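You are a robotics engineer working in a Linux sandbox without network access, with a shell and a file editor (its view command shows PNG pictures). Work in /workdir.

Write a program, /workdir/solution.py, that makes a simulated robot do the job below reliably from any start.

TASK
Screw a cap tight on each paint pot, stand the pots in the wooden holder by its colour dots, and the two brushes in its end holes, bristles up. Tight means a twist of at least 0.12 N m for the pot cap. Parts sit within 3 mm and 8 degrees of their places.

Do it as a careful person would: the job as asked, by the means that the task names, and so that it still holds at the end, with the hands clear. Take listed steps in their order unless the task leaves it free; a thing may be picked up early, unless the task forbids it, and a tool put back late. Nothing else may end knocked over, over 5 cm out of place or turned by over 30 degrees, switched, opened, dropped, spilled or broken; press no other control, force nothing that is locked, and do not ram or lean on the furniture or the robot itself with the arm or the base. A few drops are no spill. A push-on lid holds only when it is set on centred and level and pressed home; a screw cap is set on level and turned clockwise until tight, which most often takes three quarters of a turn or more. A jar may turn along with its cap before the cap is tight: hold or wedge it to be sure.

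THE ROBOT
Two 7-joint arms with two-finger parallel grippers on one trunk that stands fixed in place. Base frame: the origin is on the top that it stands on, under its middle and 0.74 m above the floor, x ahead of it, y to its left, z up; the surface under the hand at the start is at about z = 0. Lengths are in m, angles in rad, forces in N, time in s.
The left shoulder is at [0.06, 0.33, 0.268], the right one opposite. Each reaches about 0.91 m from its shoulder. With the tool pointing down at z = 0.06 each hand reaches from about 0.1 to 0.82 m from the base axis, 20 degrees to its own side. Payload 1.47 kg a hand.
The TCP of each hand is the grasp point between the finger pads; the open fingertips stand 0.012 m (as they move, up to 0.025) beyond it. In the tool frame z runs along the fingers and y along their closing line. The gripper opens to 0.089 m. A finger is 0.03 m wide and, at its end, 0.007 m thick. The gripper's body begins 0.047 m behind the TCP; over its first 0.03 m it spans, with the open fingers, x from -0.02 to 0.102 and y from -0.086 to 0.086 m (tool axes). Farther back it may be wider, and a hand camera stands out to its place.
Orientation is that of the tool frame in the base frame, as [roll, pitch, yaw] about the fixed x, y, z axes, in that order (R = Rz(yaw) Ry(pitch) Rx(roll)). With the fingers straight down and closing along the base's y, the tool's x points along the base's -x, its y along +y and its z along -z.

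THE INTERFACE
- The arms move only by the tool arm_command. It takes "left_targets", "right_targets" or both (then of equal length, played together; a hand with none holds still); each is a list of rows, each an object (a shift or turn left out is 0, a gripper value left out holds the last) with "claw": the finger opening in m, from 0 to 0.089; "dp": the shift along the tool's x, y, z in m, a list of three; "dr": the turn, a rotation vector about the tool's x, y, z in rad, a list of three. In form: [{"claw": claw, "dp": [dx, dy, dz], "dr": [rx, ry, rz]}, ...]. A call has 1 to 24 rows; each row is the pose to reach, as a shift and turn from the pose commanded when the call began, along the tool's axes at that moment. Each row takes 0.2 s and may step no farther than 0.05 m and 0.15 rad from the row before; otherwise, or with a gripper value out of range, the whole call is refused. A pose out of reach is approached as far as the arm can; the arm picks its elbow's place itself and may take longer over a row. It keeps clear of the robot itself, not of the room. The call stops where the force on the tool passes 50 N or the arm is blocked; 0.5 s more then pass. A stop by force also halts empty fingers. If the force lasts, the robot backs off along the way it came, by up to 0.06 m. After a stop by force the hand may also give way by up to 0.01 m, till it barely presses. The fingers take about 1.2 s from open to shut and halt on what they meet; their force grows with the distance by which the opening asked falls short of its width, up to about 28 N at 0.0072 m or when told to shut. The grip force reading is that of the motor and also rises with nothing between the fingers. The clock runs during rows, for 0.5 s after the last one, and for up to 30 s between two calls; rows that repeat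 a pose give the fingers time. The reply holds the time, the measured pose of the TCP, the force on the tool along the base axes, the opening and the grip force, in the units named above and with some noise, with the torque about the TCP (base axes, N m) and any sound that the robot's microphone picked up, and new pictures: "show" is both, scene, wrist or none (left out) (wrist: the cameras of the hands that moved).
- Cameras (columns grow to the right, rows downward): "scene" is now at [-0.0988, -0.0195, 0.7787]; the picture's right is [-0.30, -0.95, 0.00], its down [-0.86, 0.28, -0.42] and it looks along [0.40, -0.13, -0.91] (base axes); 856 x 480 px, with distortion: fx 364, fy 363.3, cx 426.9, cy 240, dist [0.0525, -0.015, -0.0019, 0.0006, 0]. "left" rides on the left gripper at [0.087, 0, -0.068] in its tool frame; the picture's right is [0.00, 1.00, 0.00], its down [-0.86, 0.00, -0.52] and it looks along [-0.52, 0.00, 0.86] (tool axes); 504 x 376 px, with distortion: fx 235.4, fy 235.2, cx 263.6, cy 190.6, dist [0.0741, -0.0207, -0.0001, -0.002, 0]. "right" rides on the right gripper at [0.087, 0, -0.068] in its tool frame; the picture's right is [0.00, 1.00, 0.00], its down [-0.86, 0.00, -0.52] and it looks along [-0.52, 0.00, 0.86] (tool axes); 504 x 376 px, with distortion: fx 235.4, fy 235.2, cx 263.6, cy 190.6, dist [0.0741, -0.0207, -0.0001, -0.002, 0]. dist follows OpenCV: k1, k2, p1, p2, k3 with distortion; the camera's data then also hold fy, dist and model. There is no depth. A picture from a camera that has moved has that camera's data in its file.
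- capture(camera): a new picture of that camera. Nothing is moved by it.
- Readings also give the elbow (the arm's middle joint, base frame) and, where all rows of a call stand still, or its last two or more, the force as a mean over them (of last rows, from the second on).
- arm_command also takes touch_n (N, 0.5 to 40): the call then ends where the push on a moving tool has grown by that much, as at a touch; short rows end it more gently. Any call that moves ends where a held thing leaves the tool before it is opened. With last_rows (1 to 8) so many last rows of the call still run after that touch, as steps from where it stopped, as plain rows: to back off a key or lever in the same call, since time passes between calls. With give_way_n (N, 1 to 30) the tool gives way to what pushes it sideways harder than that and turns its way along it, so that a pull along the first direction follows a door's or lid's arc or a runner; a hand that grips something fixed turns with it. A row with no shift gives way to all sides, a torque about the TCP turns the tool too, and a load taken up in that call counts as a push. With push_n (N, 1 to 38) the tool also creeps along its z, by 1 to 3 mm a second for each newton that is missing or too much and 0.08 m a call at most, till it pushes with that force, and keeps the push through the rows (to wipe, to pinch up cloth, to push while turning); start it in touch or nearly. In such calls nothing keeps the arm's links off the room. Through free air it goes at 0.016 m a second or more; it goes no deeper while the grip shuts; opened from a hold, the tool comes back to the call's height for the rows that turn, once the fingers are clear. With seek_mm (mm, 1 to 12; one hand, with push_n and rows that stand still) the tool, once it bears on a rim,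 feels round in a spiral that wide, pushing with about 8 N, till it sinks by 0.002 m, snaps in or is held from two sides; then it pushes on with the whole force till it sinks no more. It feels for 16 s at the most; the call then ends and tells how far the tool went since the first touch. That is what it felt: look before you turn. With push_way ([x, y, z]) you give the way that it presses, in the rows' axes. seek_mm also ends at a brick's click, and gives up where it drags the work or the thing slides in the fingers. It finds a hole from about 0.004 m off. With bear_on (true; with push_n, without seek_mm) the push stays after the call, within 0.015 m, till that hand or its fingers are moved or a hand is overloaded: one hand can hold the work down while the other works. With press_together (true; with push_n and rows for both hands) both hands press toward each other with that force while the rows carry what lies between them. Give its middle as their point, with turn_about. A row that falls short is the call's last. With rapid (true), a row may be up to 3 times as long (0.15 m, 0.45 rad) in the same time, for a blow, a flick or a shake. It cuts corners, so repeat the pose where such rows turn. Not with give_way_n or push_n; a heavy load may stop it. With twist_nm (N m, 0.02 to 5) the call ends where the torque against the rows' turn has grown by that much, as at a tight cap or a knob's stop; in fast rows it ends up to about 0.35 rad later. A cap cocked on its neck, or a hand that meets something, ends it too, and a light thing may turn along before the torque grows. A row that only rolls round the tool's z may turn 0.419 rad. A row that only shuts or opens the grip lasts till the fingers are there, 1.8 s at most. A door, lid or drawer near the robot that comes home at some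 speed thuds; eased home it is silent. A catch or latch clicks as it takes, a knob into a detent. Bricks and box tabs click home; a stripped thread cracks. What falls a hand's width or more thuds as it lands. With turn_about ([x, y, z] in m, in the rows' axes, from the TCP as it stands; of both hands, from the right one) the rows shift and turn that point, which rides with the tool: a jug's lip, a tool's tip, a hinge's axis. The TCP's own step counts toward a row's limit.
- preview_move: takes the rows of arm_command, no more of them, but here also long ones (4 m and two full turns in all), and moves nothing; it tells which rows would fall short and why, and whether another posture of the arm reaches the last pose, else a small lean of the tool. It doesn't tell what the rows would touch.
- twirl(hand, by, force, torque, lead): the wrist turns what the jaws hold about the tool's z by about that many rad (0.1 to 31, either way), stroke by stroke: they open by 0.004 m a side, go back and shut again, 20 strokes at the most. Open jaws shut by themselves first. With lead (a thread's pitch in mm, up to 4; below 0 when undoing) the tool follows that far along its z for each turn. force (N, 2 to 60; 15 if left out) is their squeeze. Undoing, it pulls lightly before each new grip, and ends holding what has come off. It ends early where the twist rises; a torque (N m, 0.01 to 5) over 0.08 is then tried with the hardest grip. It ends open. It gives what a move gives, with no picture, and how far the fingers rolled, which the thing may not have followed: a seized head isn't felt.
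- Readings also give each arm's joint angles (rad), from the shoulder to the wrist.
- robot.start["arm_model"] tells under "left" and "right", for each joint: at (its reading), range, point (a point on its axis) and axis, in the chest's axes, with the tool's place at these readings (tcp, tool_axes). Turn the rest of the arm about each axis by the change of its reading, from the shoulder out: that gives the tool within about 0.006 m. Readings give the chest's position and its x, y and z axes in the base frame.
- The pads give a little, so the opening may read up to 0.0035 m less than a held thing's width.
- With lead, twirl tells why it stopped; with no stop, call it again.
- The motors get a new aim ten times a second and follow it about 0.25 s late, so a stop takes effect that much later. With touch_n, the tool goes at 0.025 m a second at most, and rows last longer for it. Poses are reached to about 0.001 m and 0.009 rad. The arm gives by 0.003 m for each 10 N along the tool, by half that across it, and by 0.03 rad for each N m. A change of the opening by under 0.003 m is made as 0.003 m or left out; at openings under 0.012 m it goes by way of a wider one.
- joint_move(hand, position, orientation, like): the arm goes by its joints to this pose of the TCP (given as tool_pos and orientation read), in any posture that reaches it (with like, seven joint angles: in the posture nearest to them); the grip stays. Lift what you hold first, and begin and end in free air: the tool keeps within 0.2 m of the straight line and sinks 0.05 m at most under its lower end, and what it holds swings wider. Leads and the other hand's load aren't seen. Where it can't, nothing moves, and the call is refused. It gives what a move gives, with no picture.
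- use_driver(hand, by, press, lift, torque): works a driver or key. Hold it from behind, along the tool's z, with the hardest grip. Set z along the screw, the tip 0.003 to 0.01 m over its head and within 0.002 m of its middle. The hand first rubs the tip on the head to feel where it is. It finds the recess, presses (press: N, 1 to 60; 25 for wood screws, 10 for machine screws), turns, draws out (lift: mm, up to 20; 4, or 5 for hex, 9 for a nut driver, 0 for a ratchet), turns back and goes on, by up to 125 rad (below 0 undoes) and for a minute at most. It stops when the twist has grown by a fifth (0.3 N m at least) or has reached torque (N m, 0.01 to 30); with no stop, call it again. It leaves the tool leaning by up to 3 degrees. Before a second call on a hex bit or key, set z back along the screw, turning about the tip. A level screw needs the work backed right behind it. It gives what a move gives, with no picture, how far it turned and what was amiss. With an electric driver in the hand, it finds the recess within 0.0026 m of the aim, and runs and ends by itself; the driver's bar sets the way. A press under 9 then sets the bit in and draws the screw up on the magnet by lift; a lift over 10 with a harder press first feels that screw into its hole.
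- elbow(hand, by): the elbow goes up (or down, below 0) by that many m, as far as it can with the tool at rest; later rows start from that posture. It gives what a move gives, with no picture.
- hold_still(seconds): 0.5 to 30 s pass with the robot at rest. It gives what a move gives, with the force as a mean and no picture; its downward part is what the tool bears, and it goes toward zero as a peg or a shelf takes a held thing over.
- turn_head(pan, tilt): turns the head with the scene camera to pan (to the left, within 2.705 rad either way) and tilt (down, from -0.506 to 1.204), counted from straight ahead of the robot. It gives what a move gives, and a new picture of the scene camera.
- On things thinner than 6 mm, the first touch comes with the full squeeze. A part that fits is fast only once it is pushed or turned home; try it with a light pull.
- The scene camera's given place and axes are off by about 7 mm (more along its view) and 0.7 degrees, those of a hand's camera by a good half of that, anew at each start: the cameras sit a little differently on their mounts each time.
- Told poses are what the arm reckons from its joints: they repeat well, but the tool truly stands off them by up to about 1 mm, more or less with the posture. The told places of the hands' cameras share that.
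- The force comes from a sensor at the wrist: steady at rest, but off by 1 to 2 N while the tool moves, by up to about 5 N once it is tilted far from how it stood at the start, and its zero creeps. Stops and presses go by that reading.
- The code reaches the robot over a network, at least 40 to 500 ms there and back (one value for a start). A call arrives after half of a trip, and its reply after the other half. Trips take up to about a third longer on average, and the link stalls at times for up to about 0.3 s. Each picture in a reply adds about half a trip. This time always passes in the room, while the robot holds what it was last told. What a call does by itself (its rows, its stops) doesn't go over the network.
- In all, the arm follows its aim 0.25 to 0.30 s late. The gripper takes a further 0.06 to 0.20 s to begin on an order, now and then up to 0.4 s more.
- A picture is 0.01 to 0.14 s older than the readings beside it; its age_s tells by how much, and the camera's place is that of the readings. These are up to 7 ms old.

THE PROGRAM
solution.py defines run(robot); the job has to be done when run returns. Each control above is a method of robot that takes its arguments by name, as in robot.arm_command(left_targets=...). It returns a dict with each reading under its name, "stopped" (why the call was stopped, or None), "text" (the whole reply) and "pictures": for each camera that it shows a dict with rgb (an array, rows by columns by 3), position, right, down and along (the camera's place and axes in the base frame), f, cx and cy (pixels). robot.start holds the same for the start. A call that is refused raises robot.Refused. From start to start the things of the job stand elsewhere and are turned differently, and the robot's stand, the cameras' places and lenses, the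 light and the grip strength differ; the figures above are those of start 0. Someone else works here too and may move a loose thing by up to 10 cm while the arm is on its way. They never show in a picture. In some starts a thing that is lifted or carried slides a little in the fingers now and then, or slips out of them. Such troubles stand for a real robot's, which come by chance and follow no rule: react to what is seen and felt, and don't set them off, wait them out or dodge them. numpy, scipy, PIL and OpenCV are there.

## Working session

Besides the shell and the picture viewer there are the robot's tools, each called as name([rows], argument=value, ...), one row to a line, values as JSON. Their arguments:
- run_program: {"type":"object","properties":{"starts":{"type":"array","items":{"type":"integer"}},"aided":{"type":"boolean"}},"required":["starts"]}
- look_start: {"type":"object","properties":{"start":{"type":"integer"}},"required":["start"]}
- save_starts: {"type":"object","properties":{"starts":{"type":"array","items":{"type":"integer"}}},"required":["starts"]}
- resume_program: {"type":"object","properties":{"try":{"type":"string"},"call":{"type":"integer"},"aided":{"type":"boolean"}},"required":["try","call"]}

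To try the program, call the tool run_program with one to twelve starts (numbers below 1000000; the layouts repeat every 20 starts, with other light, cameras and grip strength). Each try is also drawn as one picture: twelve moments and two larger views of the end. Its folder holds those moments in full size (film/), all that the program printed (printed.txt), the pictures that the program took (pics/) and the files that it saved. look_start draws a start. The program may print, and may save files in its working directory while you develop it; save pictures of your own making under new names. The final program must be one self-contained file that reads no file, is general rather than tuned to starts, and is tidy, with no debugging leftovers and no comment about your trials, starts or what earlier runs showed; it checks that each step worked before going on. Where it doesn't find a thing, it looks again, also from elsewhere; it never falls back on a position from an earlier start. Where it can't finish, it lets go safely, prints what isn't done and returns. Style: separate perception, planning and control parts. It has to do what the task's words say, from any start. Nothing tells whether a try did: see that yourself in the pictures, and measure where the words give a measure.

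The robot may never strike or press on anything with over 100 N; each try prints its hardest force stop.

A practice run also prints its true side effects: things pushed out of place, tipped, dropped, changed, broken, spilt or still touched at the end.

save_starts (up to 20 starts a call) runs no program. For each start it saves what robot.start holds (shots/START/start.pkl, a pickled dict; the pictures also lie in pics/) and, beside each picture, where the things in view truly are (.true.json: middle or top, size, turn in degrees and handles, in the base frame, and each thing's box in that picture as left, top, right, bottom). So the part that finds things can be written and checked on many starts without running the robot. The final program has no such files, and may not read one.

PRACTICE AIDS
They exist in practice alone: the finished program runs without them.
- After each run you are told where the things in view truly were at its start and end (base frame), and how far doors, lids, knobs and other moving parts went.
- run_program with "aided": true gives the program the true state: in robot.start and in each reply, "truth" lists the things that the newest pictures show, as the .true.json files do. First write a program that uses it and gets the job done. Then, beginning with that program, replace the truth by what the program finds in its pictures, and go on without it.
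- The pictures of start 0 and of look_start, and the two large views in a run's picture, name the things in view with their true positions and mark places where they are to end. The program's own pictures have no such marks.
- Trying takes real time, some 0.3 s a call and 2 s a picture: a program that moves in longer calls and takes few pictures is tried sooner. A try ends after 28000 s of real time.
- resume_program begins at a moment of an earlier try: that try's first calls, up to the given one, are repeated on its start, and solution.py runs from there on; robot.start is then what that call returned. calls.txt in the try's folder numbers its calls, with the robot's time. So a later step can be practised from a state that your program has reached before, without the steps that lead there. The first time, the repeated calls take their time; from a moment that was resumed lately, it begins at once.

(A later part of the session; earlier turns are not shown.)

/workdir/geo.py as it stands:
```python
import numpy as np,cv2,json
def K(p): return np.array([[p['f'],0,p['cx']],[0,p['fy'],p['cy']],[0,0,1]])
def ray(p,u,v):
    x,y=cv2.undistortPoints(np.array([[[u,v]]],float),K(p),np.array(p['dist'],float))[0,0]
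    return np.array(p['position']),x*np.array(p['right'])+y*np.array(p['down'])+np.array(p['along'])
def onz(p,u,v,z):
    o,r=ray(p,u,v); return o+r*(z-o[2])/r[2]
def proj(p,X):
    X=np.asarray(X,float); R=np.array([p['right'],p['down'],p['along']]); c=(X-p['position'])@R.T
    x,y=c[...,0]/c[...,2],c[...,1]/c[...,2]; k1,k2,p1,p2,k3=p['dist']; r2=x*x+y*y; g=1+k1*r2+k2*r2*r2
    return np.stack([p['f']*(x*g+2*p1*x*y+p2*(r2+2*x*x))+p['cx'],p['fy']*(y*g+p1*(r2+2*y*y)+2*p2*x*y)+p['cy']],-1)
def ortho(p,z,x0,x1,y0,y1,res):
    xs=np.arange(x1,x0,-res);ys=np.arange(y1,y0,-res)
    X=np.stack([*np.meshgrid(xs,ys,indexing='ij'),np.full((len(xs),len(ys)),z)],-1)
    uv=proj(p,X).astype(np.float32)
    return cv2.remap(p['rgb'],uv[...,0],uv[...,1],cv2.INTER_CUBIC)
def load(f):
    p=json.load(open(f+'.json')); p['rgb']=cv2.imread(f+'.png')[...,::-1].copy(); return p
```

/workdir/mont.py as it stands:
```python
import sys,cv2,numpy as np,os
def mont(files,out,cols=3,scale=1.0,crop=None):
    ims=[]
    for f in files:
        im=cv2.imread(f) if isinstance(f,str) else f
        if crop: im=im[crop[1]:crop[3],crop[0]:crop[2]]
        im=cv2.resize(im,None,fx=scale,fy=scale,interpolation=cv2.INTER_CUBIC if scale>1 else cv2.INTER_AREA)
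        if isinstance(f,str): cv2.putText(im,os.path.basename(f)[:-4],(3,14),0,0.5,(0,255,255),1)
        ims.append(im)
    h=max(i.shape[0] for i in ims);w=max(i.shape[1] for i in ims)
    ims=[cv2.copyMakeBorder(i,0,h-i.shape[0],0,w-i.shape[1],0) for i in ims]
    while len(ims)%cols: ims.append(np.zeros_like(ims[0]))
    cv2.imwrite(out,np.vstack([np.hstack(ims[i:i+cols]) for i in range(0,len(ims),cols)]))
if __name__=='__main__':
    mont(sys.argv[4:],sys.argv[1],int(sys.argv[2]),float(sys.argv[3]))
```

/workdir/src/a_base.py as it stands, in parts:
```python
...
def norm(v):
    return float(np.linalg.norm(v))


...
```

```bash
cd /workdir && cut -c1-200 runs/010_start0/printed.txt | head -75; ls -la --time-style=full-iso runs/010_start0/pics | sed -n '4p;$p'; ls -la --time-style=full-iso runs/010_start2/pics | sed -n '4p;$p'
```

```text
jmove l t3.5 [0.3503 0.36   0.2498] e [ 0.3  0.  -0.2] [-2. -0.  4.] F [0.5, -0.1, 0.2] M [0.01, 0.07, -0.01] w 0.0888 0.1 q [-0.07 -0.64 -0.03  2.54 -0.02  1.24 -0.08]
   TEXT []
jmove r t7.6 [ 0.3497 -0.4004  0.2499] e [-0.3 -0.4 -0.1] [ 2. -4.  3.] F [-0.1, 0.1, 0.2] M [-0.02, -0.01, 0.0] w 0.0888 0.1 q [-0.24 -0.62 -0.    2.53  0.    1.23 -0.24]
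   TEXT []
      r t10.2 [ 0.2696 -0.1196  0.1597] e [-0.4  0.4 -0.3] [-1.  1. -2.] F [0.0, 0.1, 0.1] M [-0.01, 0.0, 0.0] w 0.0888 0.1 q [-0.04 -0.72  0.79  2.7   0.56  1.08  0.92]
      r t12.0 [0.2496 0.0007 0.16  ] e [-0.4  0.7  0. ] [-4.  2.  2.] F [-0.1, 0.0, 0.0] M [0.0, -0.01, 0.0] w 0.0888 0.1 q [-0.02 -0.39  1.03  2.45  0.41  0.95  0.72]
      r t13.3 [0.2497 0.06   0.2206] e [-0.3  0.   0.6] [ 0. -2. -0.] F [0.0, 0.1, 0.2] M [0.0, 0.0, 0.0] w 0.0888 0.1 q [-0.06 -0.26  1.11  2.18  0.26  1.09  0.61]
      r t16.1 [ 0.4094 -0.1593  0.1296] e [ 0.4 -0.3 -0.4] [5. 5. 0.] F [0.0, 0.0, 0.1] M [-0.01, 0.01, -0.01] w 0.0499 0.1 q [-0.04 -0.13  0.49  2.48  0.1   0.79 -1.2 ]
      paint pot [0.409, -0.159, 0.031] -90.0 0 [0.009, 0.053]
      r t17.0 [ 0.409  -0.1588  0.1299] e [ 0.   0.2 -0.1] [ 4.  4. -2.] F [-0.2, 0.1, 0.1] M [0.0, -0.03, 0.0] w 0.0499 0.0 q [-0.04 -0.14  0.49  2.48  0.1   0.79 -1.19]
      r t18.2 [ 0.4091 -0.1587  0.057 ] e [0.1 0.3 0. ] [ 0.  1. -2.] F [-0.2, 0.0, 0.2] M [0.0, -0.02, 0.0] w 0.0499 0.2 q [-0.04  0.07  0.49  2.54 -0.06  0.54 -1.07]
grip  r t19.7 [ 0.4091 -0.1588  0.0567] e [ 0.1  0.2 -0.3] [-0. -2. -2.] F [-0.1, -0.1, 0.3] M [0.01, -0.03, 0.0] w 0.0319 27.4 q [-0.04  0.07  0.49  2.54 -0.06  0.54 -1.07]
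      r t20.7 [ 0.4091 -0.1585  0.1254] e [0.1 0.5 0.4] [-0. -2. -2.] F [0.0, 0.2, 0.0] M [-0.03, 0.0, 0.0] w 0.0319 27.5 q [-0.03 -0.13  0.49  2.49  0.09  0.77 -1.18]
      r t22.0 [ 0.3133 -0.146   0.1249] e [-0.7  0.  -0.1] [-0. -2. -2.] F [-0.1, -0.2, -0.5] M [0.03, -0.02, 0.0] w 0.0319 28.0 q [ 0.09 -0.44  0.56  2.73  0.31  0.82 -1.18]
      r t22.9 [ 0.3136 -0.1461  0.0846] e [-0.4 -0.1 -0.4] [ 0.  1. -2.] F [-0.4, 0.1, -0.4] M [-0.02, -0.04, 0.0] w 0.0319 28.2 q [ 0.08 -0.31  0.6   2.78  0.29  0.65 -1.15]
      paint pot [0.313, -0.147, 0.059] -90.0 0 [0.037, 0.081]
ins   r t25.1 [ 0.3141 -0.1456  0.0626] e [0. 0. 0.] [0. 0. 0.] F [0.1, 0.0, 0.7] M [0.0, -0.03, 0.01] w 0.0319 28.4 q [ 0.05 -0.22  0.62  2.79  0.25  0.55 -1.12]
   TEXT ["right joints allow a turn about the tool's z of: [4.712, -2.094]", "stopped in row 7 (right hand): the force on the tool changed by as much as was asked; the commanded pose now lies on the r
      paint pot [0.314, -0.146, 0.037] -90.0 0 [0.015, 0.059]
      paint holder [0.307, -0.125, 0.021] -90.0 0 [0.009, 0.033]
grip  r t26.4 [ 0.3141 -0.1457  0.0625] e [ 0.  -0.1 -0.1] [0. 0. 0.] F [-0.2, 0.1, 0.3] M [-0.01, -0.03, 0.01] w 0.0496 0.1 q [ 0.05 -0.22  0.62  2.79  0.25  0.54 -1.12]
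      r t27.5 [ 0.314  -0.1461  0.1252] e [ 0.  -0.1  0.2] [ 2. -2. -0.] F [-0.1, 0.2, 0.1] M [-0.04, 0.0, 0.01] w 0.0496 0.0 q [ 0.11 -0.44  0.54  2.73  0.3   0.81 -1.18]
      paint pot [0.314, -0.146, 0.037] -90.0 0 [0.015, 0.059]
      r t29.0 [ 0.4096 -0.0916  0.1299] e [ 0.6 -0.6 -0.1] [ 0.  1. -2.] F [0.0, 0.0, 0.3] M [0.01, 0.0, 0.0] w 0.0496 0.1 q [-0.02 -0.02  0.61  2.36  0.01  0.79 -0.98]
      paint pot [0.409, -0.091, 0.031] -80.0 0 [0.009, 0.053]
      r t29.9 [ 0.4091 -0.0919  0.1297] e [ 0.1 -0.9 -0.3] [-0. -2. -2.] F [-0.2, 0.0, 0.0] M [0.0, -0.02, 0.0] w 0.0496 0.0 q [-0.02 -0.02  0.61  2.37  0.01  0.79 -0.98]
      r t31.1 [ 0.4089 -0.0915  0.0568] e [-0.1 -0.5 -0.2] [ 0.  1. -2.] F [-0.1, 0.1, 0.5] M [-0.02, -0.01, 0.01] w 0.0496 0.0 q [ 0.01  0.18  0.58  2.42 -0.18  0.58 -0.84]
grip  r t32.6 [ 0.4088 -0.0913  0.0566] e [-0.2 -0.3 -0.4] [-0. -2. -2.] F [-0.2, -0.4, 0.4] M [0.02, -0.02, 0.0] w 0.0316 27.8 q [ 0.01  0.18  0.58  2.42 -0.18  0.58 -0.83]
      r t33.6 [ 0.4082 -0.0908  0.1255] e [-0.8  0.2  0.5] [-0. -2. -2.] F [-0.2, 0.3, -0.1] M [-0.04, -0.03, 0.0] w 0.0316 28.1 q [-0.02 -0.01  0.62  2.37  0.01  0.78 -0.97]
      r t35.1 [ 0.3157 -0.1046  0.1251] e [-0.3 -0.6  0.1] [-0. -2. -2.] F [0.1, 0.2, -0.1] M [-0.03, 0.02, 0.0] w 0.0316 27.1 q [ 0.08 -0.34  0.65  2.64  0.29  0.8  -1.07]
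      r t36.0 [ 0.3151 -0.1043  0.0849] e [-0.9 -0.3 -0.1] [-0. -2. -2.] F [-0.3, 0.1, -0.4] M [-0.01, -0.02, 0.0] w 0.0316 27.5 q [ 0.05 -0.22  0.7   2.69  0.23  0.63 -1.02]
      paint pot [0.315, -0.104, 0.059] -80.0 0 [0.037, 0.08]
ins   r t37.3 [ 0.3153 -0.1042  0.0785] e [0. 0. 0.] [0. 0. 0.] F [-0.2, -0.1, -0.3] M [0.02, -0.03, 0.0] w 0.0316 28.0 q [ 0.05 -0.19  0.7   2.69  0.22  0.61 -1.  ]
   TEXT ["right joints allow a turn about the tool's z of: [4.712, -2.094]", "stopped in row 4 (right hand): the force on the tool changed by as much as was asked; the commanded pose now lies on the r
      paint pot [0.315, -0.104, 0.052] -80.0 0 [0.031, 0.074]
      paint holder [0.307, -0.125, 0.021] -90.0 0 [0.009, 0.033]
seek  r t55.8 [ 0.316  -0.1034  0.0628] e [  0.7   0.8 -15.7] [-2. -2. 17.] F [-0.7, -0.7, 5.9] M [-0.08, 0.01, 0.0] w 0.0316 27.8 q [ 0.05 -0.12  0.7   2.7   0.15  0.54 -0.97]
   TEXT ["right joints allow a turn about the tool's z of: [4.712, -2.094]", 'the right tool went since the first touch: [-0.0002, 0.0005, -0.0001]']
      paint pot [0.316, -0.103, 0.037] -79.0 0 [0.015, 0.059]
      paint holder [0.309, -0.124, 0.021] -90.0 0 [0.009, 0.033]
grip  r t57.5 [ 0.316  -0.1035  0.0628] e [ 0.  -0.1  0. ] [2. 1. 2.] F [-0.1, -0.3, 0.1] M [0.04, 0.0, 0.0] w 0.0496 0.1 q [ 0.05 -0.12  0.7   2.7   0.15  0.54 -0.98]
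      r t58.6 [ 0.3149 -0.1035  0.1234] e [-1.1  0.5 -1.6] [  4.  -2. -16.] F [0.1, 0.1, 0.1] M [-0.01, 0.01, 0.0] w 0.0496 0.0 q [ 0.11 -0.33  0.63  2.65  0.27  0.78 -1.05]
      paint pot [0.316, -0.103, 0.037] -79.0 0 [0.015, 0.059]
      r t61.7 [ 0.3452 -0.3314  0.157 ] e [-4.8 -1.4 -3. ] [  4.   5. -16.] F [0.1, -0.2, 0.0] M [0.02, 0.01, -0.01] w 0.0496 0.1 q [-0.43 -0.61  0.42  2.76  0.29  0.98 -0.23]
pre   r t63.2 [ 0.3319 -0.3607  0.1009] e [-5.1 -0.7 -3.4] [  3.  -0. -21.] F [-0.3, -0.5, 0.0] M [0.07, -0.03, -0.03] w 0.0343 0.1 q [-0.57 -0.1   0.48  2.52  0.02  1.15 -0.1 ]
      chubby brush [0.308, -0.36, 0.025] -90.0 90 [0.017, 0.032]
down  r t64.7 [ 0.3017 -0.3605  0.038 ] e [-5.7 -0.5 -2.9] [  3.   6. -20.] F [0.3, -0.5, 0.4] M [0.07, 0.02, -0.03] w 0.0343 0.0 q [-0.57  0.    0.47  2.66 -0.04  0.92 -0.05]
grip  r t66.2 [ 0.3019 -0.36    0.0383] e [-5.5  0.  -2.6] [  3.   4. -19.] F [0.7, -0.6, 1.0] M [0.02, 0.01, -0.02] w 0.0115 27.8 q [-0.57 -0.    0.47  2.66 -0.04  0.92 -0.05]
      chubby brush [0.308, -0.36, 0.025] -91.0 90 [0.018, 0.032]
lift  r t67.5 [ 0.302  -0.3598  0.1484] e [-5.4  0.2 -2.5] [  3.   4. -19.] F [0.0, -0.8, 0.3] M [0.13, -0.01, -0.05] w 0.0115 28.2 q [-0.59 -0.32  0.48  2.55  0.09  1.32 -0.19]
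      chubby brush [0.308, -0.36, 0.135] -91.0 90 [0.128, 0.142]
turn  r t72.4 [ 0.3124 -0.2886  0.1447] e [-4.4  0.  -2.7] [  1.   2. -16.] F [-0.2, -0.7, 0.2] M [-0.01, -0.03, -0.05] w 0.0115 27.6 q [ 0.52 -0.02 -1.08  2.59  0.75  1.52 -2.72]
      chubby brush [0.31, -0.275, 0.15] 23.0 0 [0.079, 0.221]
over  r t73.5 [ 0.313  -0.2889  0.1045] e [-3.8 -0.3 -2.9] [  1.   2. -18.] F [0.0, -0.6, 0.4] M [-0.04, -0.02, -0.02] w 0.0115 27.8 q [ 0.48  0.24 -1.02  2.57  0.89  1.57 -2.92]
      chubby brush [0.311, -0.276, 0.11] 23.0 0 [0.039, 0.181]
ins   r t74.9 [ 0.3126 -0.2886  0.0982] e [0. 0. 0.] [0. 0. 0.] F [-0.3, -0.7, 1.0] M [-0.02, -0.02, -0.05] w 0.0115 28.3 q [ 0.47  0.27 -1.    2.57  0.9   1.57 -2.94]
   TEXT ["right joints allow a turn about the tool's z of: [6.283, -0.175]", "stopped in row 4 (right hand): the force on the tool changed by as much as was asked; the commanded pose now lies on the r
      chubby brush [0.31, -0.275, 0.104] 23.0 0 [0.033, 0.175]
      paint holder [0.309, -0.124, 0.021] -90.0 0 [0.009, 0.033]
seek  r t84.1 [ 0.3167 -0.2889  0.08  ] e [  4.1  -0.3 -18.2] [25.  2.  1.] F [0.0, -0.7, 0.7] M [-0.03, -0.02, -0.03] w 0.0115 28.1 q [ 0.39  0.39 -0.91  2.53  0.96  1.62 -3.02]
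   TEXT ["right joints allow a turn about the tool's z of: [6.283, 0.0]", 'the right tool went since the first touch: [0.0038, -0.0001, -0.0182]', 'stopped in row 2 (right hand): it sank and bears aga
      chubby brush [0.314, -0.276, 0.086] 23.0 1 [0.015, 0.157]
      paint holder [0.308, -0.127, 0.021] -91.0 0 [0.009, 0.033]
grip  r t85.6 [ 0.3166 -0.2889  0.0799] e [-0.1  0.  -0.1] [ 0. -1. -2.] F [-0.2, -0.8, 0.5] M [-0.02, -0.02, -0.05] w 0.0396 0.1 q [ 0.39  0.39 -0.91  2.53  0.96  1.62 -3.02]
      chubby brush [0.314, -0.274, 0.086] 23.0 0 [0.015, 0.157]
back  r t86.7 [ 0.3273 -0.352   0.11  ] e [-0.4 -0.6  0.4] [-2. -1. -2.] F [0.0, -0.5, 0.5] M [-0.04, -0.02, -0.03] w 0.0396 0.0 q [ 0.25  0.42 -0.95  2.37  0.83  1.75 -3.01]
      chubby brush [0.314, -0.273, 0.086] 23.0 1 [0.015, 0.157]
pre   l t89.5 [0.3373 0.109  0.1043] e [ 0.3 -1.  -0. ] [-1.  4.  1.] F [-0.4, 0.3, 0.1] M [-0.03, -0.04, 0.03] w 0.0348 0.0 q [0.2  0.11 0.35 2.29 0.21 1.14 0.43]
      chubby brush [0.308, 0.11, 0.025] -90.0 90 [0.017, 0.032]
down  l t91.0 [0.3081 0.1096 0.0409] e [ 0.7 -0.4  0. ] [-1.  5.  1.] F [-0.2, 0.4, 0.2] M [-0.05, -0.03, 0.04] w 0.0348 0.0 q [0.22 0.19 0.36 2.42 0.22 0.92 0.43]
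grip  l t92.6 [0.3081 0.1097 0.0409] e [ 0.7 -0.3  0. ] [-1.  4.  1.] F [-0.3, 0.5, 0.1] M [-0.06, -0.04, 0.04] w 0.0115 27.8 q [0.22 0.19 0.36 2.42 0.22 0.92 0.43]
      chubby brush [0.308, 0.11, 0.025] -90.0 90 [0.017, 0.032]
lift  l t93.9 [0.3079 0.1095 0.1516] e [ 0.5 -0.5  0.7] [-1.  2.  1.] F [0.0, -0.1, -0.1] M [0.0, -0.01, 0.0] w 0.0115 28.0 q [ 0.21 -0.07  0.36  2.33  0.27  1.26  0.43]
      chubby brush [0.308, 0.109, 0.135] -90.0 90 [0.128, 0.143]
turn  l t98.6 [0.3206 0.0382 0.1476] e [ 0.8 -0.4  0.2] [2. 2. 2.] F [-1.5, 0.2, 0.7] M [0.11, -0.09, 0.2] w 0.0115 27.8 q [ 1.82 -0.95 -1.49  2.8   0.6   0.31 -2.01]
-rw-r--r-- 1 agent agent    276 1970-01-01 00:00:00.000000000 +0000 000_left.json
-rw-r--r-- 1 agent agent 505946 1970-01-01 00:00:00.000000000 +0000 060_scene.png
-rw-r--r-- 1 agent agent    274 1970-01-01 00:00:00.000000000 +0000 000_left.json
-rw-r--r-- 1 agent agent 589090 1970-01-01 00:00:00.000000000 +0000 061_scene.png
```

```bash
cd /workdir && cut -c1-200 runs/010_start2/printed.txt | sed -n 10,85p; ls runs/010_start0/pics | grep png | tr '\n' ' '
```

```text
      r t20.4 [ 0.4881 -0.0502  0.1304] e [ 0.1 -0.2  0.4] [-2.  2.  0.] F [-0.5, 0.3, 0.1] M [-0.04, -0.08, 0.0] w 0.05 0.0 q [-0.22  0.38  0.86  2.   -0.36  0.92 -0.74]
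      r t21.8 [ 0.4874 -0.0494  0.0575] e [-0.6  0.6  0.5] [-2.  4.  0.] F [-0.7, 0.3, 0.1] M [-0.05, -0.11, 0.0] w 0.05 0.1 q [-0.13  0.52  0.75  2.05 -0.5   0.77 -0.64]
grip  r t23.4 [ 0.4873 -0.0498  0.0576] e [-0.7  0.2  0.6] [-2.  2.  0.] F [-0.8, 0.1, -0.1] M [-0.02, -0.12, 0.0] w 0.0315 27.8 q [-0.13  0.52  0.75  2.05 -0.5   0.77 -0.64]
      r t24.8 [ 0.4878 -0.0499  0.1253] e [-0.2  0.1  0.3] [-2.  4.  0.] F [-0.6, -0.1, 0.2] M [0.01, -0.1, 0.0] w 0.0315 27.9 q [-0.2   0.38  0.84  2.01 -0.36  0.91 -0.74]
      r t26.6 [ 0.3637 -0.046   0.125 ] e [-0.3  0.   0. ] [-2.  2.  0.] F [-0.5, 0.0, -0.3] M [0.0, -0.08, 0.0] w 0.0315 28.1 q [-0.27 -0.05  1.02  2.39  0.06  0.78 -0.86]
      r t27.9 [ 0.3641 -0.0456  0.0846] e [ 0.1  0.4 -0.4] [-2.  4.  0.] F [-0.1, 0.3, -0.3] M [-0.03, -0.01, 0.01] w 0.0315 27.8 q [-0.26  0.12  1.    2.42 -0.17  0.66 -0.7 ]
      paint pot [0.365, -0.045, 0.058] 130.0 0 [0.036, 0.08]
ins   r t30.4 [ 0.3639 -0.0453  0.0636] e [0. 0. 0.] [0. 0. 0.] F [-1.0, 0.1, 0.8] M [-0.02, -0.08, 0.01] w 0.0315 28.0 q [-0.24  0.22  0.98  2.43 -0.31  0.62 -0.59]
   TEXT ["right joints allow a turn about the tool's z of: [3.84, -2.967]", "stopped in row 7 (right hand): the force on the tool changed by as much as was asked; the commanded pose now lies on the ro
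      paint pot [0.365, -0.045, 0.037] 131.0 0 [0.015, 0.059]
      paint holder [0.357, -0.025, 0.021] -90.0 0 [0.009, 0.033]
grip  r t32.0 [ 0.364  -0.0453  0.0636] e [0.1 0.  0. ] [0. 0. 0.] F [-0.7, 0.1, 0.1] M [-0.02, -0.1, 0.0] w 0.0496 0.0 q [-0.24  0.22  0.98  2.43 -0.31  0.62 -0.59]
      r t33.2 [ 0.3638 -0.0463  0.1247] e [-0.2 -0.3 -0.3] [ 2. -5.  0.] F [-1.1, -0.1, 0.3] M [0.01, -0.16, 0.0] w 0.0496 0.1 q [-0.35 -0.06  1.1   2.4   0.08  0.77 -0.88]
      paint pot [0.365, -0.045, 0.037] 131.0 0 [0.015, 0.059]
      r t34.9 [0.4854 0.0181 0.1303] e [0.4 0.1 0.3] [-2.  2.  0.] F [-0.7, 0.4, 0.3] M [-0.04, -0.12, 0.0] w 0.0496 0.1 q [-0.07  0.53  0.87  1.83 -0.48  1.01 -0.56]
      paint pot [0.485, 0.018, 0.031] 61.0 0 [0.009, 0.053]
      r t36.1 [0.4849 0.0175 0.1305] e [-0.1 -0.5  0.5] [ 0. -2.  0.] F [-0.9, 0.2, 0.1] M [-0.03, -0.13, 0.0] w 0.0496 0.1 q [-0.07  0.53  0.88  1.84 -0.48  1.   -0.56]
      r t37.5 [0.4844 0.0178 0.0572] e [-0.6 -0.2  0.2] [ 0. -4.  0.] F [-1.1, 0.0, 0.2] M [0.0, -0.17, 0.0] w 0.0496 0.0 q [ 0.    0.64  0.77  1.88 -0.59  0.85 -0.5 ]
grip  r t39.1 [0.4845 0.0175 0.0573] e [-0.5 -0.5  0.3] [ 2. -4.  0.] F [-1.1, 0.1, 0.3] M [-0.01, -0.17, 0.0] w 0.0315 27.6 q [ 0.    0.64  0.77  1.88 -0.59  0.85 -0.5 ]
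      r t40.3 [0.4846 0.0171 0.1248] e [-0.4 -0.9 -0.2] [ 0. -2.  0.] F [-0.8, -0.1, -0.4] M [0.0, -0.11, 0.0] w 0.0315 27.7 q [-0.06  0.53  0.86  1.85 -0.48  0.98 -0.57]
      r t42.1 [ 0.3656 -0.0058  0.1247] e [-0.4 -1.8 -0.3] [-0. -6. -2.] F [-0.6, 0.3, 0.3] M [-0.05, -0.09, 0.0] w 0.0315 27.6 q [-0.3   0.14  1.13  2.28 -0.19  0.8  -0.61]
      r t43.1 [ 0.3654 -0.0043  0.0848] e [-0.6 -0.3 -0.2] [ 2. -6.  0.] F [-0.5, 0.1, 0.2] M [-0.01, -0.07, 0.0] w 0.0315 28.1 q [-0.19  0.28  1.01  2.31 -0.37  0.71 -0.48]
      paint pot [0.367, -0.004, 0.058] 61.0 0 [0.036, 0.08]
ins   r t44.7 [ 0.3654 -0.0047  0.0803] e [0. 0. 0.] [0. 0. 0.] F [-0.7, 0.2, 0.1] M [-0.03, -0.1, 0.0] w 0.0315 28.5 q [-0.18  0.29  1.    2.31 -0.39  0.7  -0.47]
   TEXT ["right joints allow a turn about the tool's z of: [3.665, -2.967]", "stopped in row 3 (right hand): the force on the tool changed by as much as was asked; the commanded pose now lies on the r
      paint pot [0.367, -0.004, 0.054] 61.0 0 [0.032, 0.076]
      paint holder [0.358, -0.025, 0.021] -90.0 0 [0.009, 0.033]
seek  r t63.7 [ 0.3666 -0.0035  0.0633] e [  1.2   1.2 -17. ] [  6.  -1. -16.] F [-1.4, 1.0, 5.3] M [0.1, 0.01, 0.01] w 0.0315 27.4 q [-0.11  0.34  0.92  2.31 -0.44  0.66 -0.42]
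   TEXT ["right joints allow a turn about the tool's z of: [3.665, -2.967]", 'the right tool went since the first touch: [0.0005, 0.0002, -0.0002]']
      paint pot [0.368, -0.003, 0.037] 61.0 0 [0.015, 0.059]
      paint holder [0.36, -0.023, 0.021] -92.0 0 [0.009, 0.033]
grip  r t65.7 [ 0.3668 -0.0039  0.0632] e [ 0.2 -0.4 -0.1] [-0.  0. -2.] F [-0.5, 0.3, 0.0] M [-0.04, -0.07, 0.0] w 0.0496 0.1 q [-0.11  0.34  0.92  2.31 -0.44  0.66 -0.42]
      r t66.9 [ 0.3658 -0.005   0.1225] e [-0.2 -1.  -2.5] [ 1. -2. 14.] F [0.0, 0.0, 0.4] M [-0.01, -0.01, 0.0] w 0.0496 0.2 q [-0.26  0.14  1.09  2.29 -0.18  0.78 -0.62]
      paint pot [0.368, -0.003, 0.037] 61.0 0 [0.015, 0.059]
      r t70.3 [ 0.3544 -0.331   0.1593] e [ 4.4 -1.  -0.7] [ 2.  1. 12.] F [-0.8, 0.0, 0.4] M [-0.01, -0.11, 0.0] w 0.0496 0.0 q [-0.62 -0.64  0.6   2.72  0.41  1.01 -0.35]
pre   r t72.0 [ 0.3903 -0.26    0.1032] e [ 3.3  0.  -1.1] [-9.  2. 14.] F [-1.0, 0.0, 0.4] M [0.01, -0.15, 0.0] w 0.0344 0.0 q [-0.75  0.16  0.94  2.29 -0.06  1.19  0.23]
      chubby brush [0.358, -0.26, 0.025] -90.0 90 [0.017, 0.032]
down  r t73.8 [ 0.361  -0.2611  0.0397] e [ 3.6 -1.1 -1.2] [-7.  2. 13.] F [-0.9, 0.2, 0.9] M [-0.02, -0.18, 0.01] w 0.0344 0.0 q [-0.74  0.27  0.92  2.43 -0.17  0.99  0.31]
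grip  r t75.7 [ 0.3607 -0.2608  0.0396] e [ 3.3 -0.8 -1.3] [-7.  2. 11.] F [-1.1, 0.6, 0.9] M [0.0, -0.19, -0.03] w 0.0116 27.4 q [-0.74  0.27  0.92  2.43 -0.16  0.99  0.31]
      chubby brush [0.358, -0.262, 0.025] -90.0 90 [0.017, 0.032]
lift  r t77.3 [ 0.3609 -0.2604  0.1502] e [ 3.5 -0.4 -0.7] [-7.  1. 12.] F [-0.6, 0.3, 0.8] M [-0.04, -0.15, 0.01] w 0.0116 27.6 q [-0.8  -0.14  0.96  2.34  0.16  1.32  0.04]
      chubby brush [0.358, -0.261, 0.135] -90.0 90 [0.128, 0.143]
turn  r t82.3 [ 0.3688 -0.1897  0.146 ] e [ 2.  -1.1 -1.4] [-3. -3. 17.] F [-0.4, 1.1, -0.6] M [-0.01, -0.01, -0.05] w 0.0116 27.4 q [-0.02  0.04 -0.17  2.53  1.03  1.4  -2.62]
      chubby brush [0.367, -0.175, 0.143] 26.0 0 [0.072, 0.214]
over  r t83.9 [ 0.3686 -0.1893  0.1068] e [ 1.8 -0.7 -0.6] [-0. -0. 16.] F [-2.1, 0.4, 5.5] M [-0.05, 0.12, 0.02] w 0.0116 27.9 q [-0.02  0.17 -0.16  2.52  1.07  1.35 -2.72]
      chubby brush [0.367, -0.175, 0.104] 26.0 0 [0.033, 0.175]
ins   r t85.3 [ 0.3691 -0.1895  0.1068] e [0. 0. 0.] [0. 0. 0.] F [0.2, 1.1, 1.5] M [-0.11, -0.01, 0.01] w 0.0116 27.7 q [-0.02  0.17 -0.16  2.52  1.07  1.35 -2.72]
   TEXT ["right joints allow a turn about the tool's z of: [5.76, -0.349]", "stopped in row 2 (right hand): the force on the tool changed by as much as was asked; the commanded pose now lies on the ro
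      chubby brush [0.367, -0.175, 0.104] 26.0 1 [0.033, 0.175]
      paint holder [0.36, -0.023, 0.021] -92.0 0 [0.009, 0.033]
seek  r t95.2 [ 0.3673 -0.1857  0.0886] e [ -1.8   3.8 -18.2] [11. 18. 12.] F [-0.4, 0.7, 0.8] M [-0.05, -0.04, -0.06] w 0.0116 28.1 q [-0.02  0.24 -0.14  2.5   1.09  1.34 -2.76]
   TEXT ["right joints allow a turn about the tool's z of: [5.76, -0.175]", 'the right tool went since the first touch: [-0.0015, 0.0039, -0.0183]', 'stopped in row 2 (right hand): it sank and bears a
      chubby brush [0.365, -0.171, 0.086] 27.0 1 [0.015, 0.157]
      paint holder [0.361, -0.024, 0.021] -91.0 0 [0.009, 0.033]
grip  r t97.1 [ 0.3673 -0.1857  0.0886] e [0. 0. 0.] [0. 0. 0.] F [-0.5, 0.9, 0.1] M [-0.08, -0.03, -0.06] w 0.0395 0.0 q [-0.02  0.24 -0.14  2.5   1.09  1.34 -2.76]
      chubby brush [0.365, -0.172, 0.086] 27.0 0 [0.015, 0.157]
back  r t98.6 [ 0.3783 -0.248   0.1185] e [-0.   0.2  0.3] [ 0. -1. -2.] F [-0.2, 1.1, -0.2] M [-0.04, 0.0, -0.01] w 0.0395 0.0 q [-0.12  0.21 -0.23  2.42  0.93  1.48 -2.72]
      chubby brush [0.365, -0.173, 0.086] 27.0 1 [0.015, 0.157]
pre   l t101.8 [0.3873 0.2103 0.1051] e [0.3 0.3 0.8] [-5. -1.  0.] F [0.0, -0.2, -0.1] M [0.02, 0.01, -0.01] w 0.0352 0.0 q [0.08 0.12 0.2  2.26 0.11 1.18 0.22]
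      chubby brush [0.358, 0.21, 0.025] -90.0 90 [0.017, 0.032]
down  l t103.8 [0.3578 0.2104 0.0416] e [0.4 0.4 0.7] [-5. -1.  2.] F [0.0, -0.3, -0.4] M [0.04, 0.02, -0.02] w 0.0352 0.0 q [0.09 0.18 0.21 2.41 0.11 0.97 0.22]
grip  l t106.7 [0.3586 0.2098 0.0419] e [ 1.2 -0.2  1. ] [-3. -2.  2.] F [-0.2, 1.4, 2.9] M [0.07, 0.07, -0.02] w 0.0116 28.1 q [0.09 0.18 0.21 2.41 0.11 0.97 0.22]
      chubby brush [0.358, 0.21, 0.025] -90.0 90 [0.017, 0.032]
lift  l t108.2 [0.3578 0.2098 0.1516] e [ 0.4 -0.2  0.7] [-5. -1.  2.] F [0.1, -0.4, 0.2] M [0.04, -0.01, -0.02] w 0.0116 28.1 q [ 0.08 -0.06  0.21  2.31  0.14  1.31  0.22]
      chubby brush [0.357, 0.209, 0.134] -90.0 90 [0.127, 0.142]
turn  l t113.2 [0.37   0.1384 0.1476] e [ 0.2 -0.2  0.2] [-6. -1. -2.] F [-0.5, -0.1, -0.4] M [-0.03, -0.04, 0.08] w 0.0116 27.3 q [ 1.57 -0.64 -1.57  2.63  0.69  0.82 -2.25]
      chubby brush [0.367, 0.121, 0.148] -175.0 0 [0.077, 0.219]
over  l t114.8 [0.3702 0.1377 0.1081] e [ 0.4 -0.9  0.7] [-4. -3.  0.] F [-0.4, -0.4, -0.3] M [0.0, -0.03, 0.05] w 0.0116 27.8 q [ 1.73 -0.7  -1.76  2.62  0.67  0.74 -2.33]
      chubby brush [0.367, 0.121, 0.108] -175.0 0 [0.037, 0.179]
ins   l t116.3 [0.3707 0.1384 0.104 ] e [0. 0. 0.] [0. 0. 0.] F [-0.1, 0.0, 0.6] M [-0.02, -0.05, 0.06] w 0.0116 28.0 q [ 1.75 -0.71 -1.78  2.62  0.66  0.73 -2.33]
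   TEXT ["left joints allow a turn about the tool's z of: [1.92, -5.585]", "stopped in row 3 (left hand): the force on the tool changed by as much as was asked; the commanded pose now lies on the row'
      chubby brush [0.368, 0.121, 0.104] -175.0 0 [0.033, 0.175]
      paint holder [0.361, -0.024, 0.021] -91.0 0 [0.009, 0.033]
seek  l t124.0 [0.372  0.1425 0.0857] e [  1.3   4.1 -18.3] [-6.  9. -2.] F [-0.5, -0.1, 0.5] M [-0.01, -0.04, 0.07] w 0.0116 28.3 q [ 1.8  -0.76 -1.87  2.6   0.62  0.7  -2.35]
   TEXT ["left joints allow a turn about the tool's z of: [1.92, -5.76]", 'the left tool went since the first touch: [0.0013, 0.0042, -0.0181]', 'stopped in row 2 (left hand): it sank and bears again,
      chubby brush [0.369, 0.126, 0.086] -175.0 1 [0.015, 0.157]
000_left.png 000_right.png 000_scene.png 004_scene.png 005_right.png 006_right.png 007_right.png 009_right.png 014_right.png 016_right.png 017_right.png 020_right.png 021_right.png 026_right.png 028_right.png 029_right.png 031_right.png 034_right.png 037_right.png 039_right.png 040_right.png 042_right.png 042_scene.png 043_right.png 044_right.png 045_right.png 047_right.png 048_right.png 048_scene.png 049_left.png 051_left.png 053_left.png 054_left.png 054_scene.png 055_left.png 056_left.png 057_left.png 059_left.png 060_left.png 060_scene.png 
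```

```bash
cd /workdir && python3 mont.py view/m.png 3 1.0 runs/010_start0/pics/0{05,06,07,16,17,20,37,40,42}_right.png runs/010_start0/pics/0{55,59,60}_left.png
```

```text
(no output)
```

View /workdir/view/m.png

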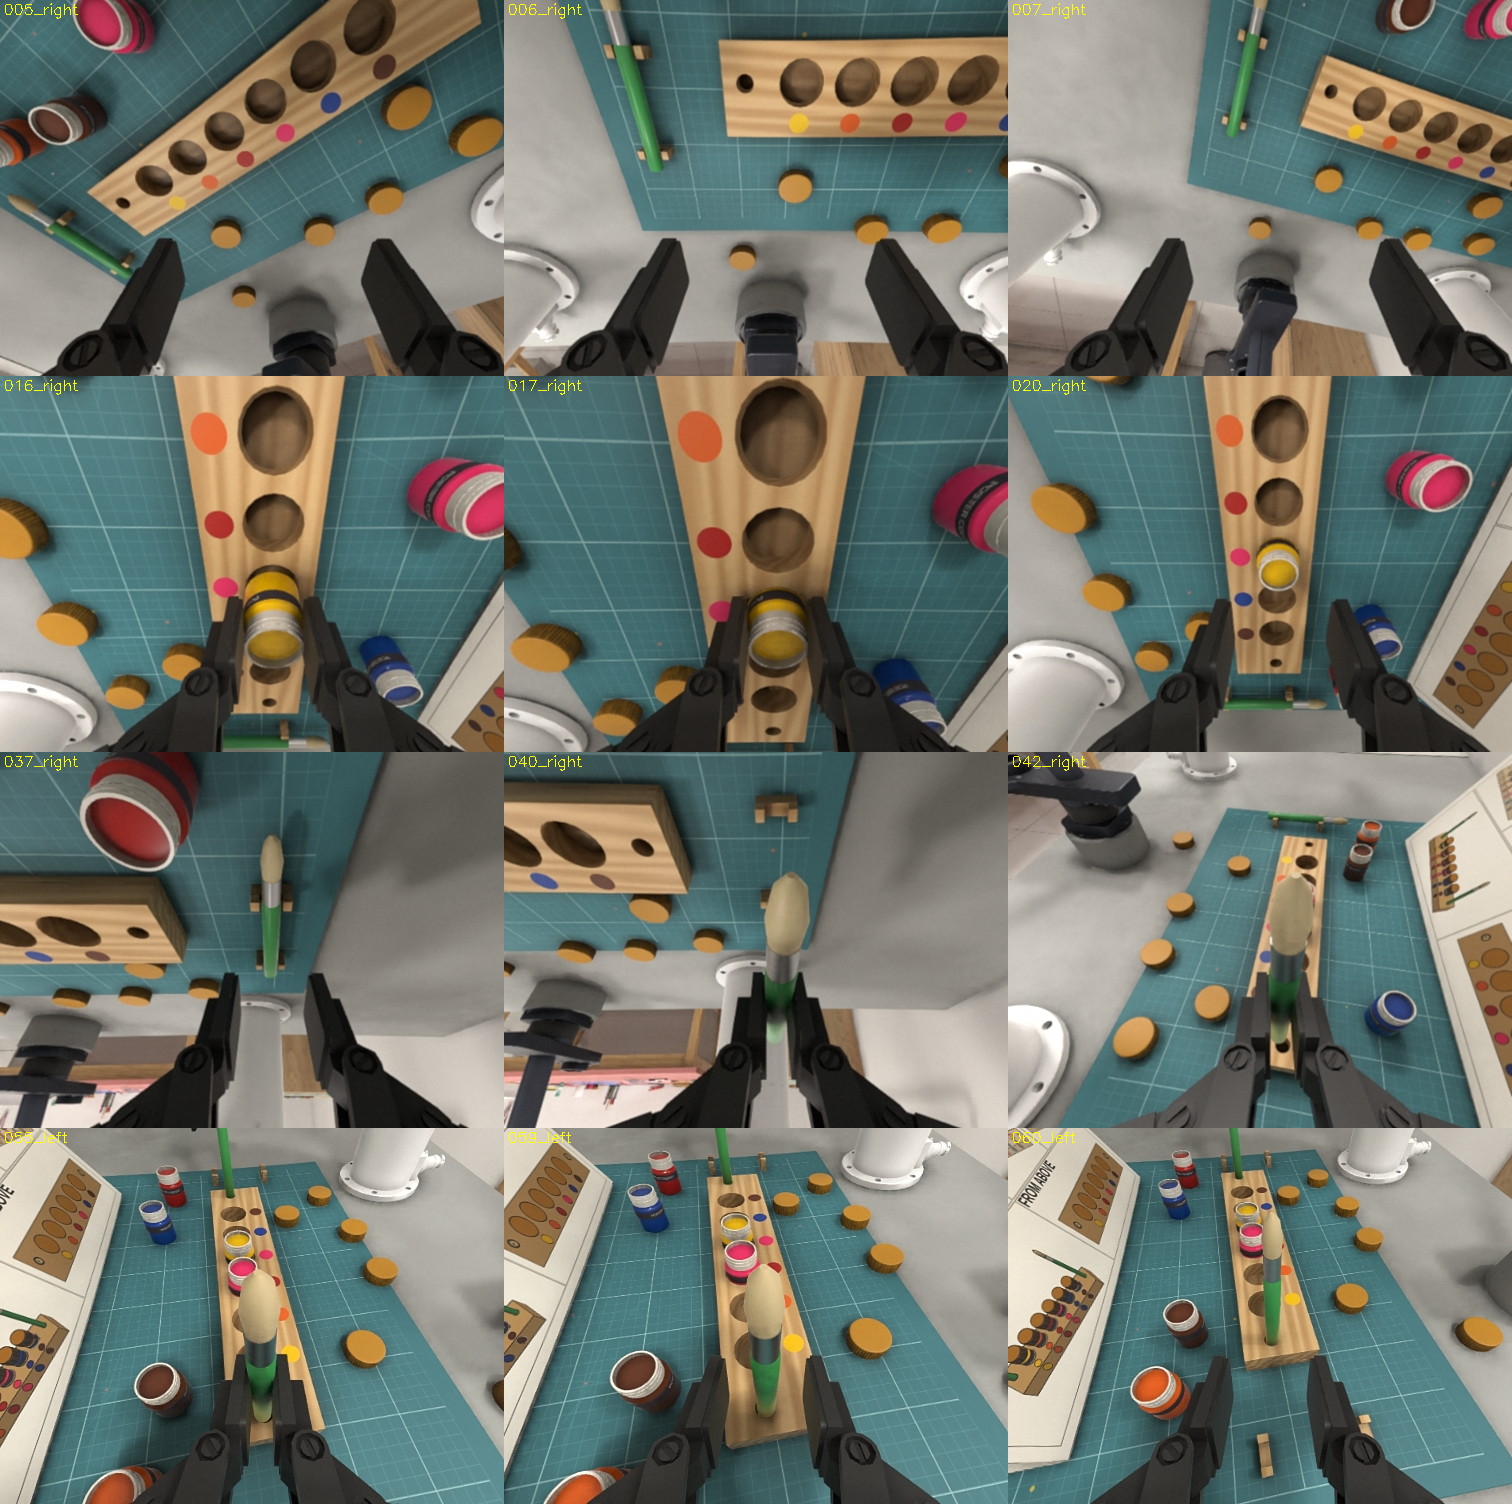

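```bash
cd /workdir && cat > t_post.py <<'E'
import geo,cv2,numpy as np
from mont import mont
def box(p,im,lo,hi,S,col):
    c=np.array([[x,y,z] for x in (lo[0],hi[0]) for y in (lo[1],hi[1]) for z in (lo[2],hi[2])])
    for i in range(8):
        for b in (1,2,4):
            if not i&b:
                L=c[i]+np.linspace(0,1,20)[:,None]*(c[i|b]-c[i]); line(p,im,L,S,col)
def line(p,im,L,S,col):
    ok=((L-p['position'])@np.array(p['along']))>0.3*np.linalg.norm(L-p['position'],axis=1)
    if ok.sum()>1: cv2.polylines(im,[(geo.proj(p,L[ok])*S).astype(np.int32)],False,col,1)
def circ(p,im,c,r,S,col):
    a=np.linspace(0,6.3,50); line(p,im,np.c_[c[0]+r*np.cos(a),c[1]+r*np.sin(a),a*0+c[2]],S,col)
ims=[]
for f in ['runs/010_start0/pics/005_right','runs/010_start0/pics/007_right','runs/010_start0/pics/040_right','runs/010_start0/pics/042_right']:
    p=geo.load(f);S=1.6
    im=cv2.resize(p['rgb'][...,::-1],None,fx=S,fy=S,interpolation=cv2.INTER_CUBIC)
    circ(p,im,(0,0,0),0.055,S,(0,255,0));circ(p,im,(0,0,0.05),0.055,S,(0,255,0))
    box(p,im,(-0.12,-0.025,0.09),(0.07,0.025,0.12),S,(0,0,255))
    box(p,im,(-0.13,-0.025,0.12),(-0.06,0.025,0.7),S,(255,0,255))
    for s in (1,-1):
        circ(p,im,(0.06,s*0.33,0),0.065,S,(0,255,0));circ(p,im,(0.06,s*0.33,0.1),0.05,S,(0,255,0))
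    ims.append(im)
mont(ims,'view/m.png',2)
E
python3 t_post.py
```

```text
(no output)
```

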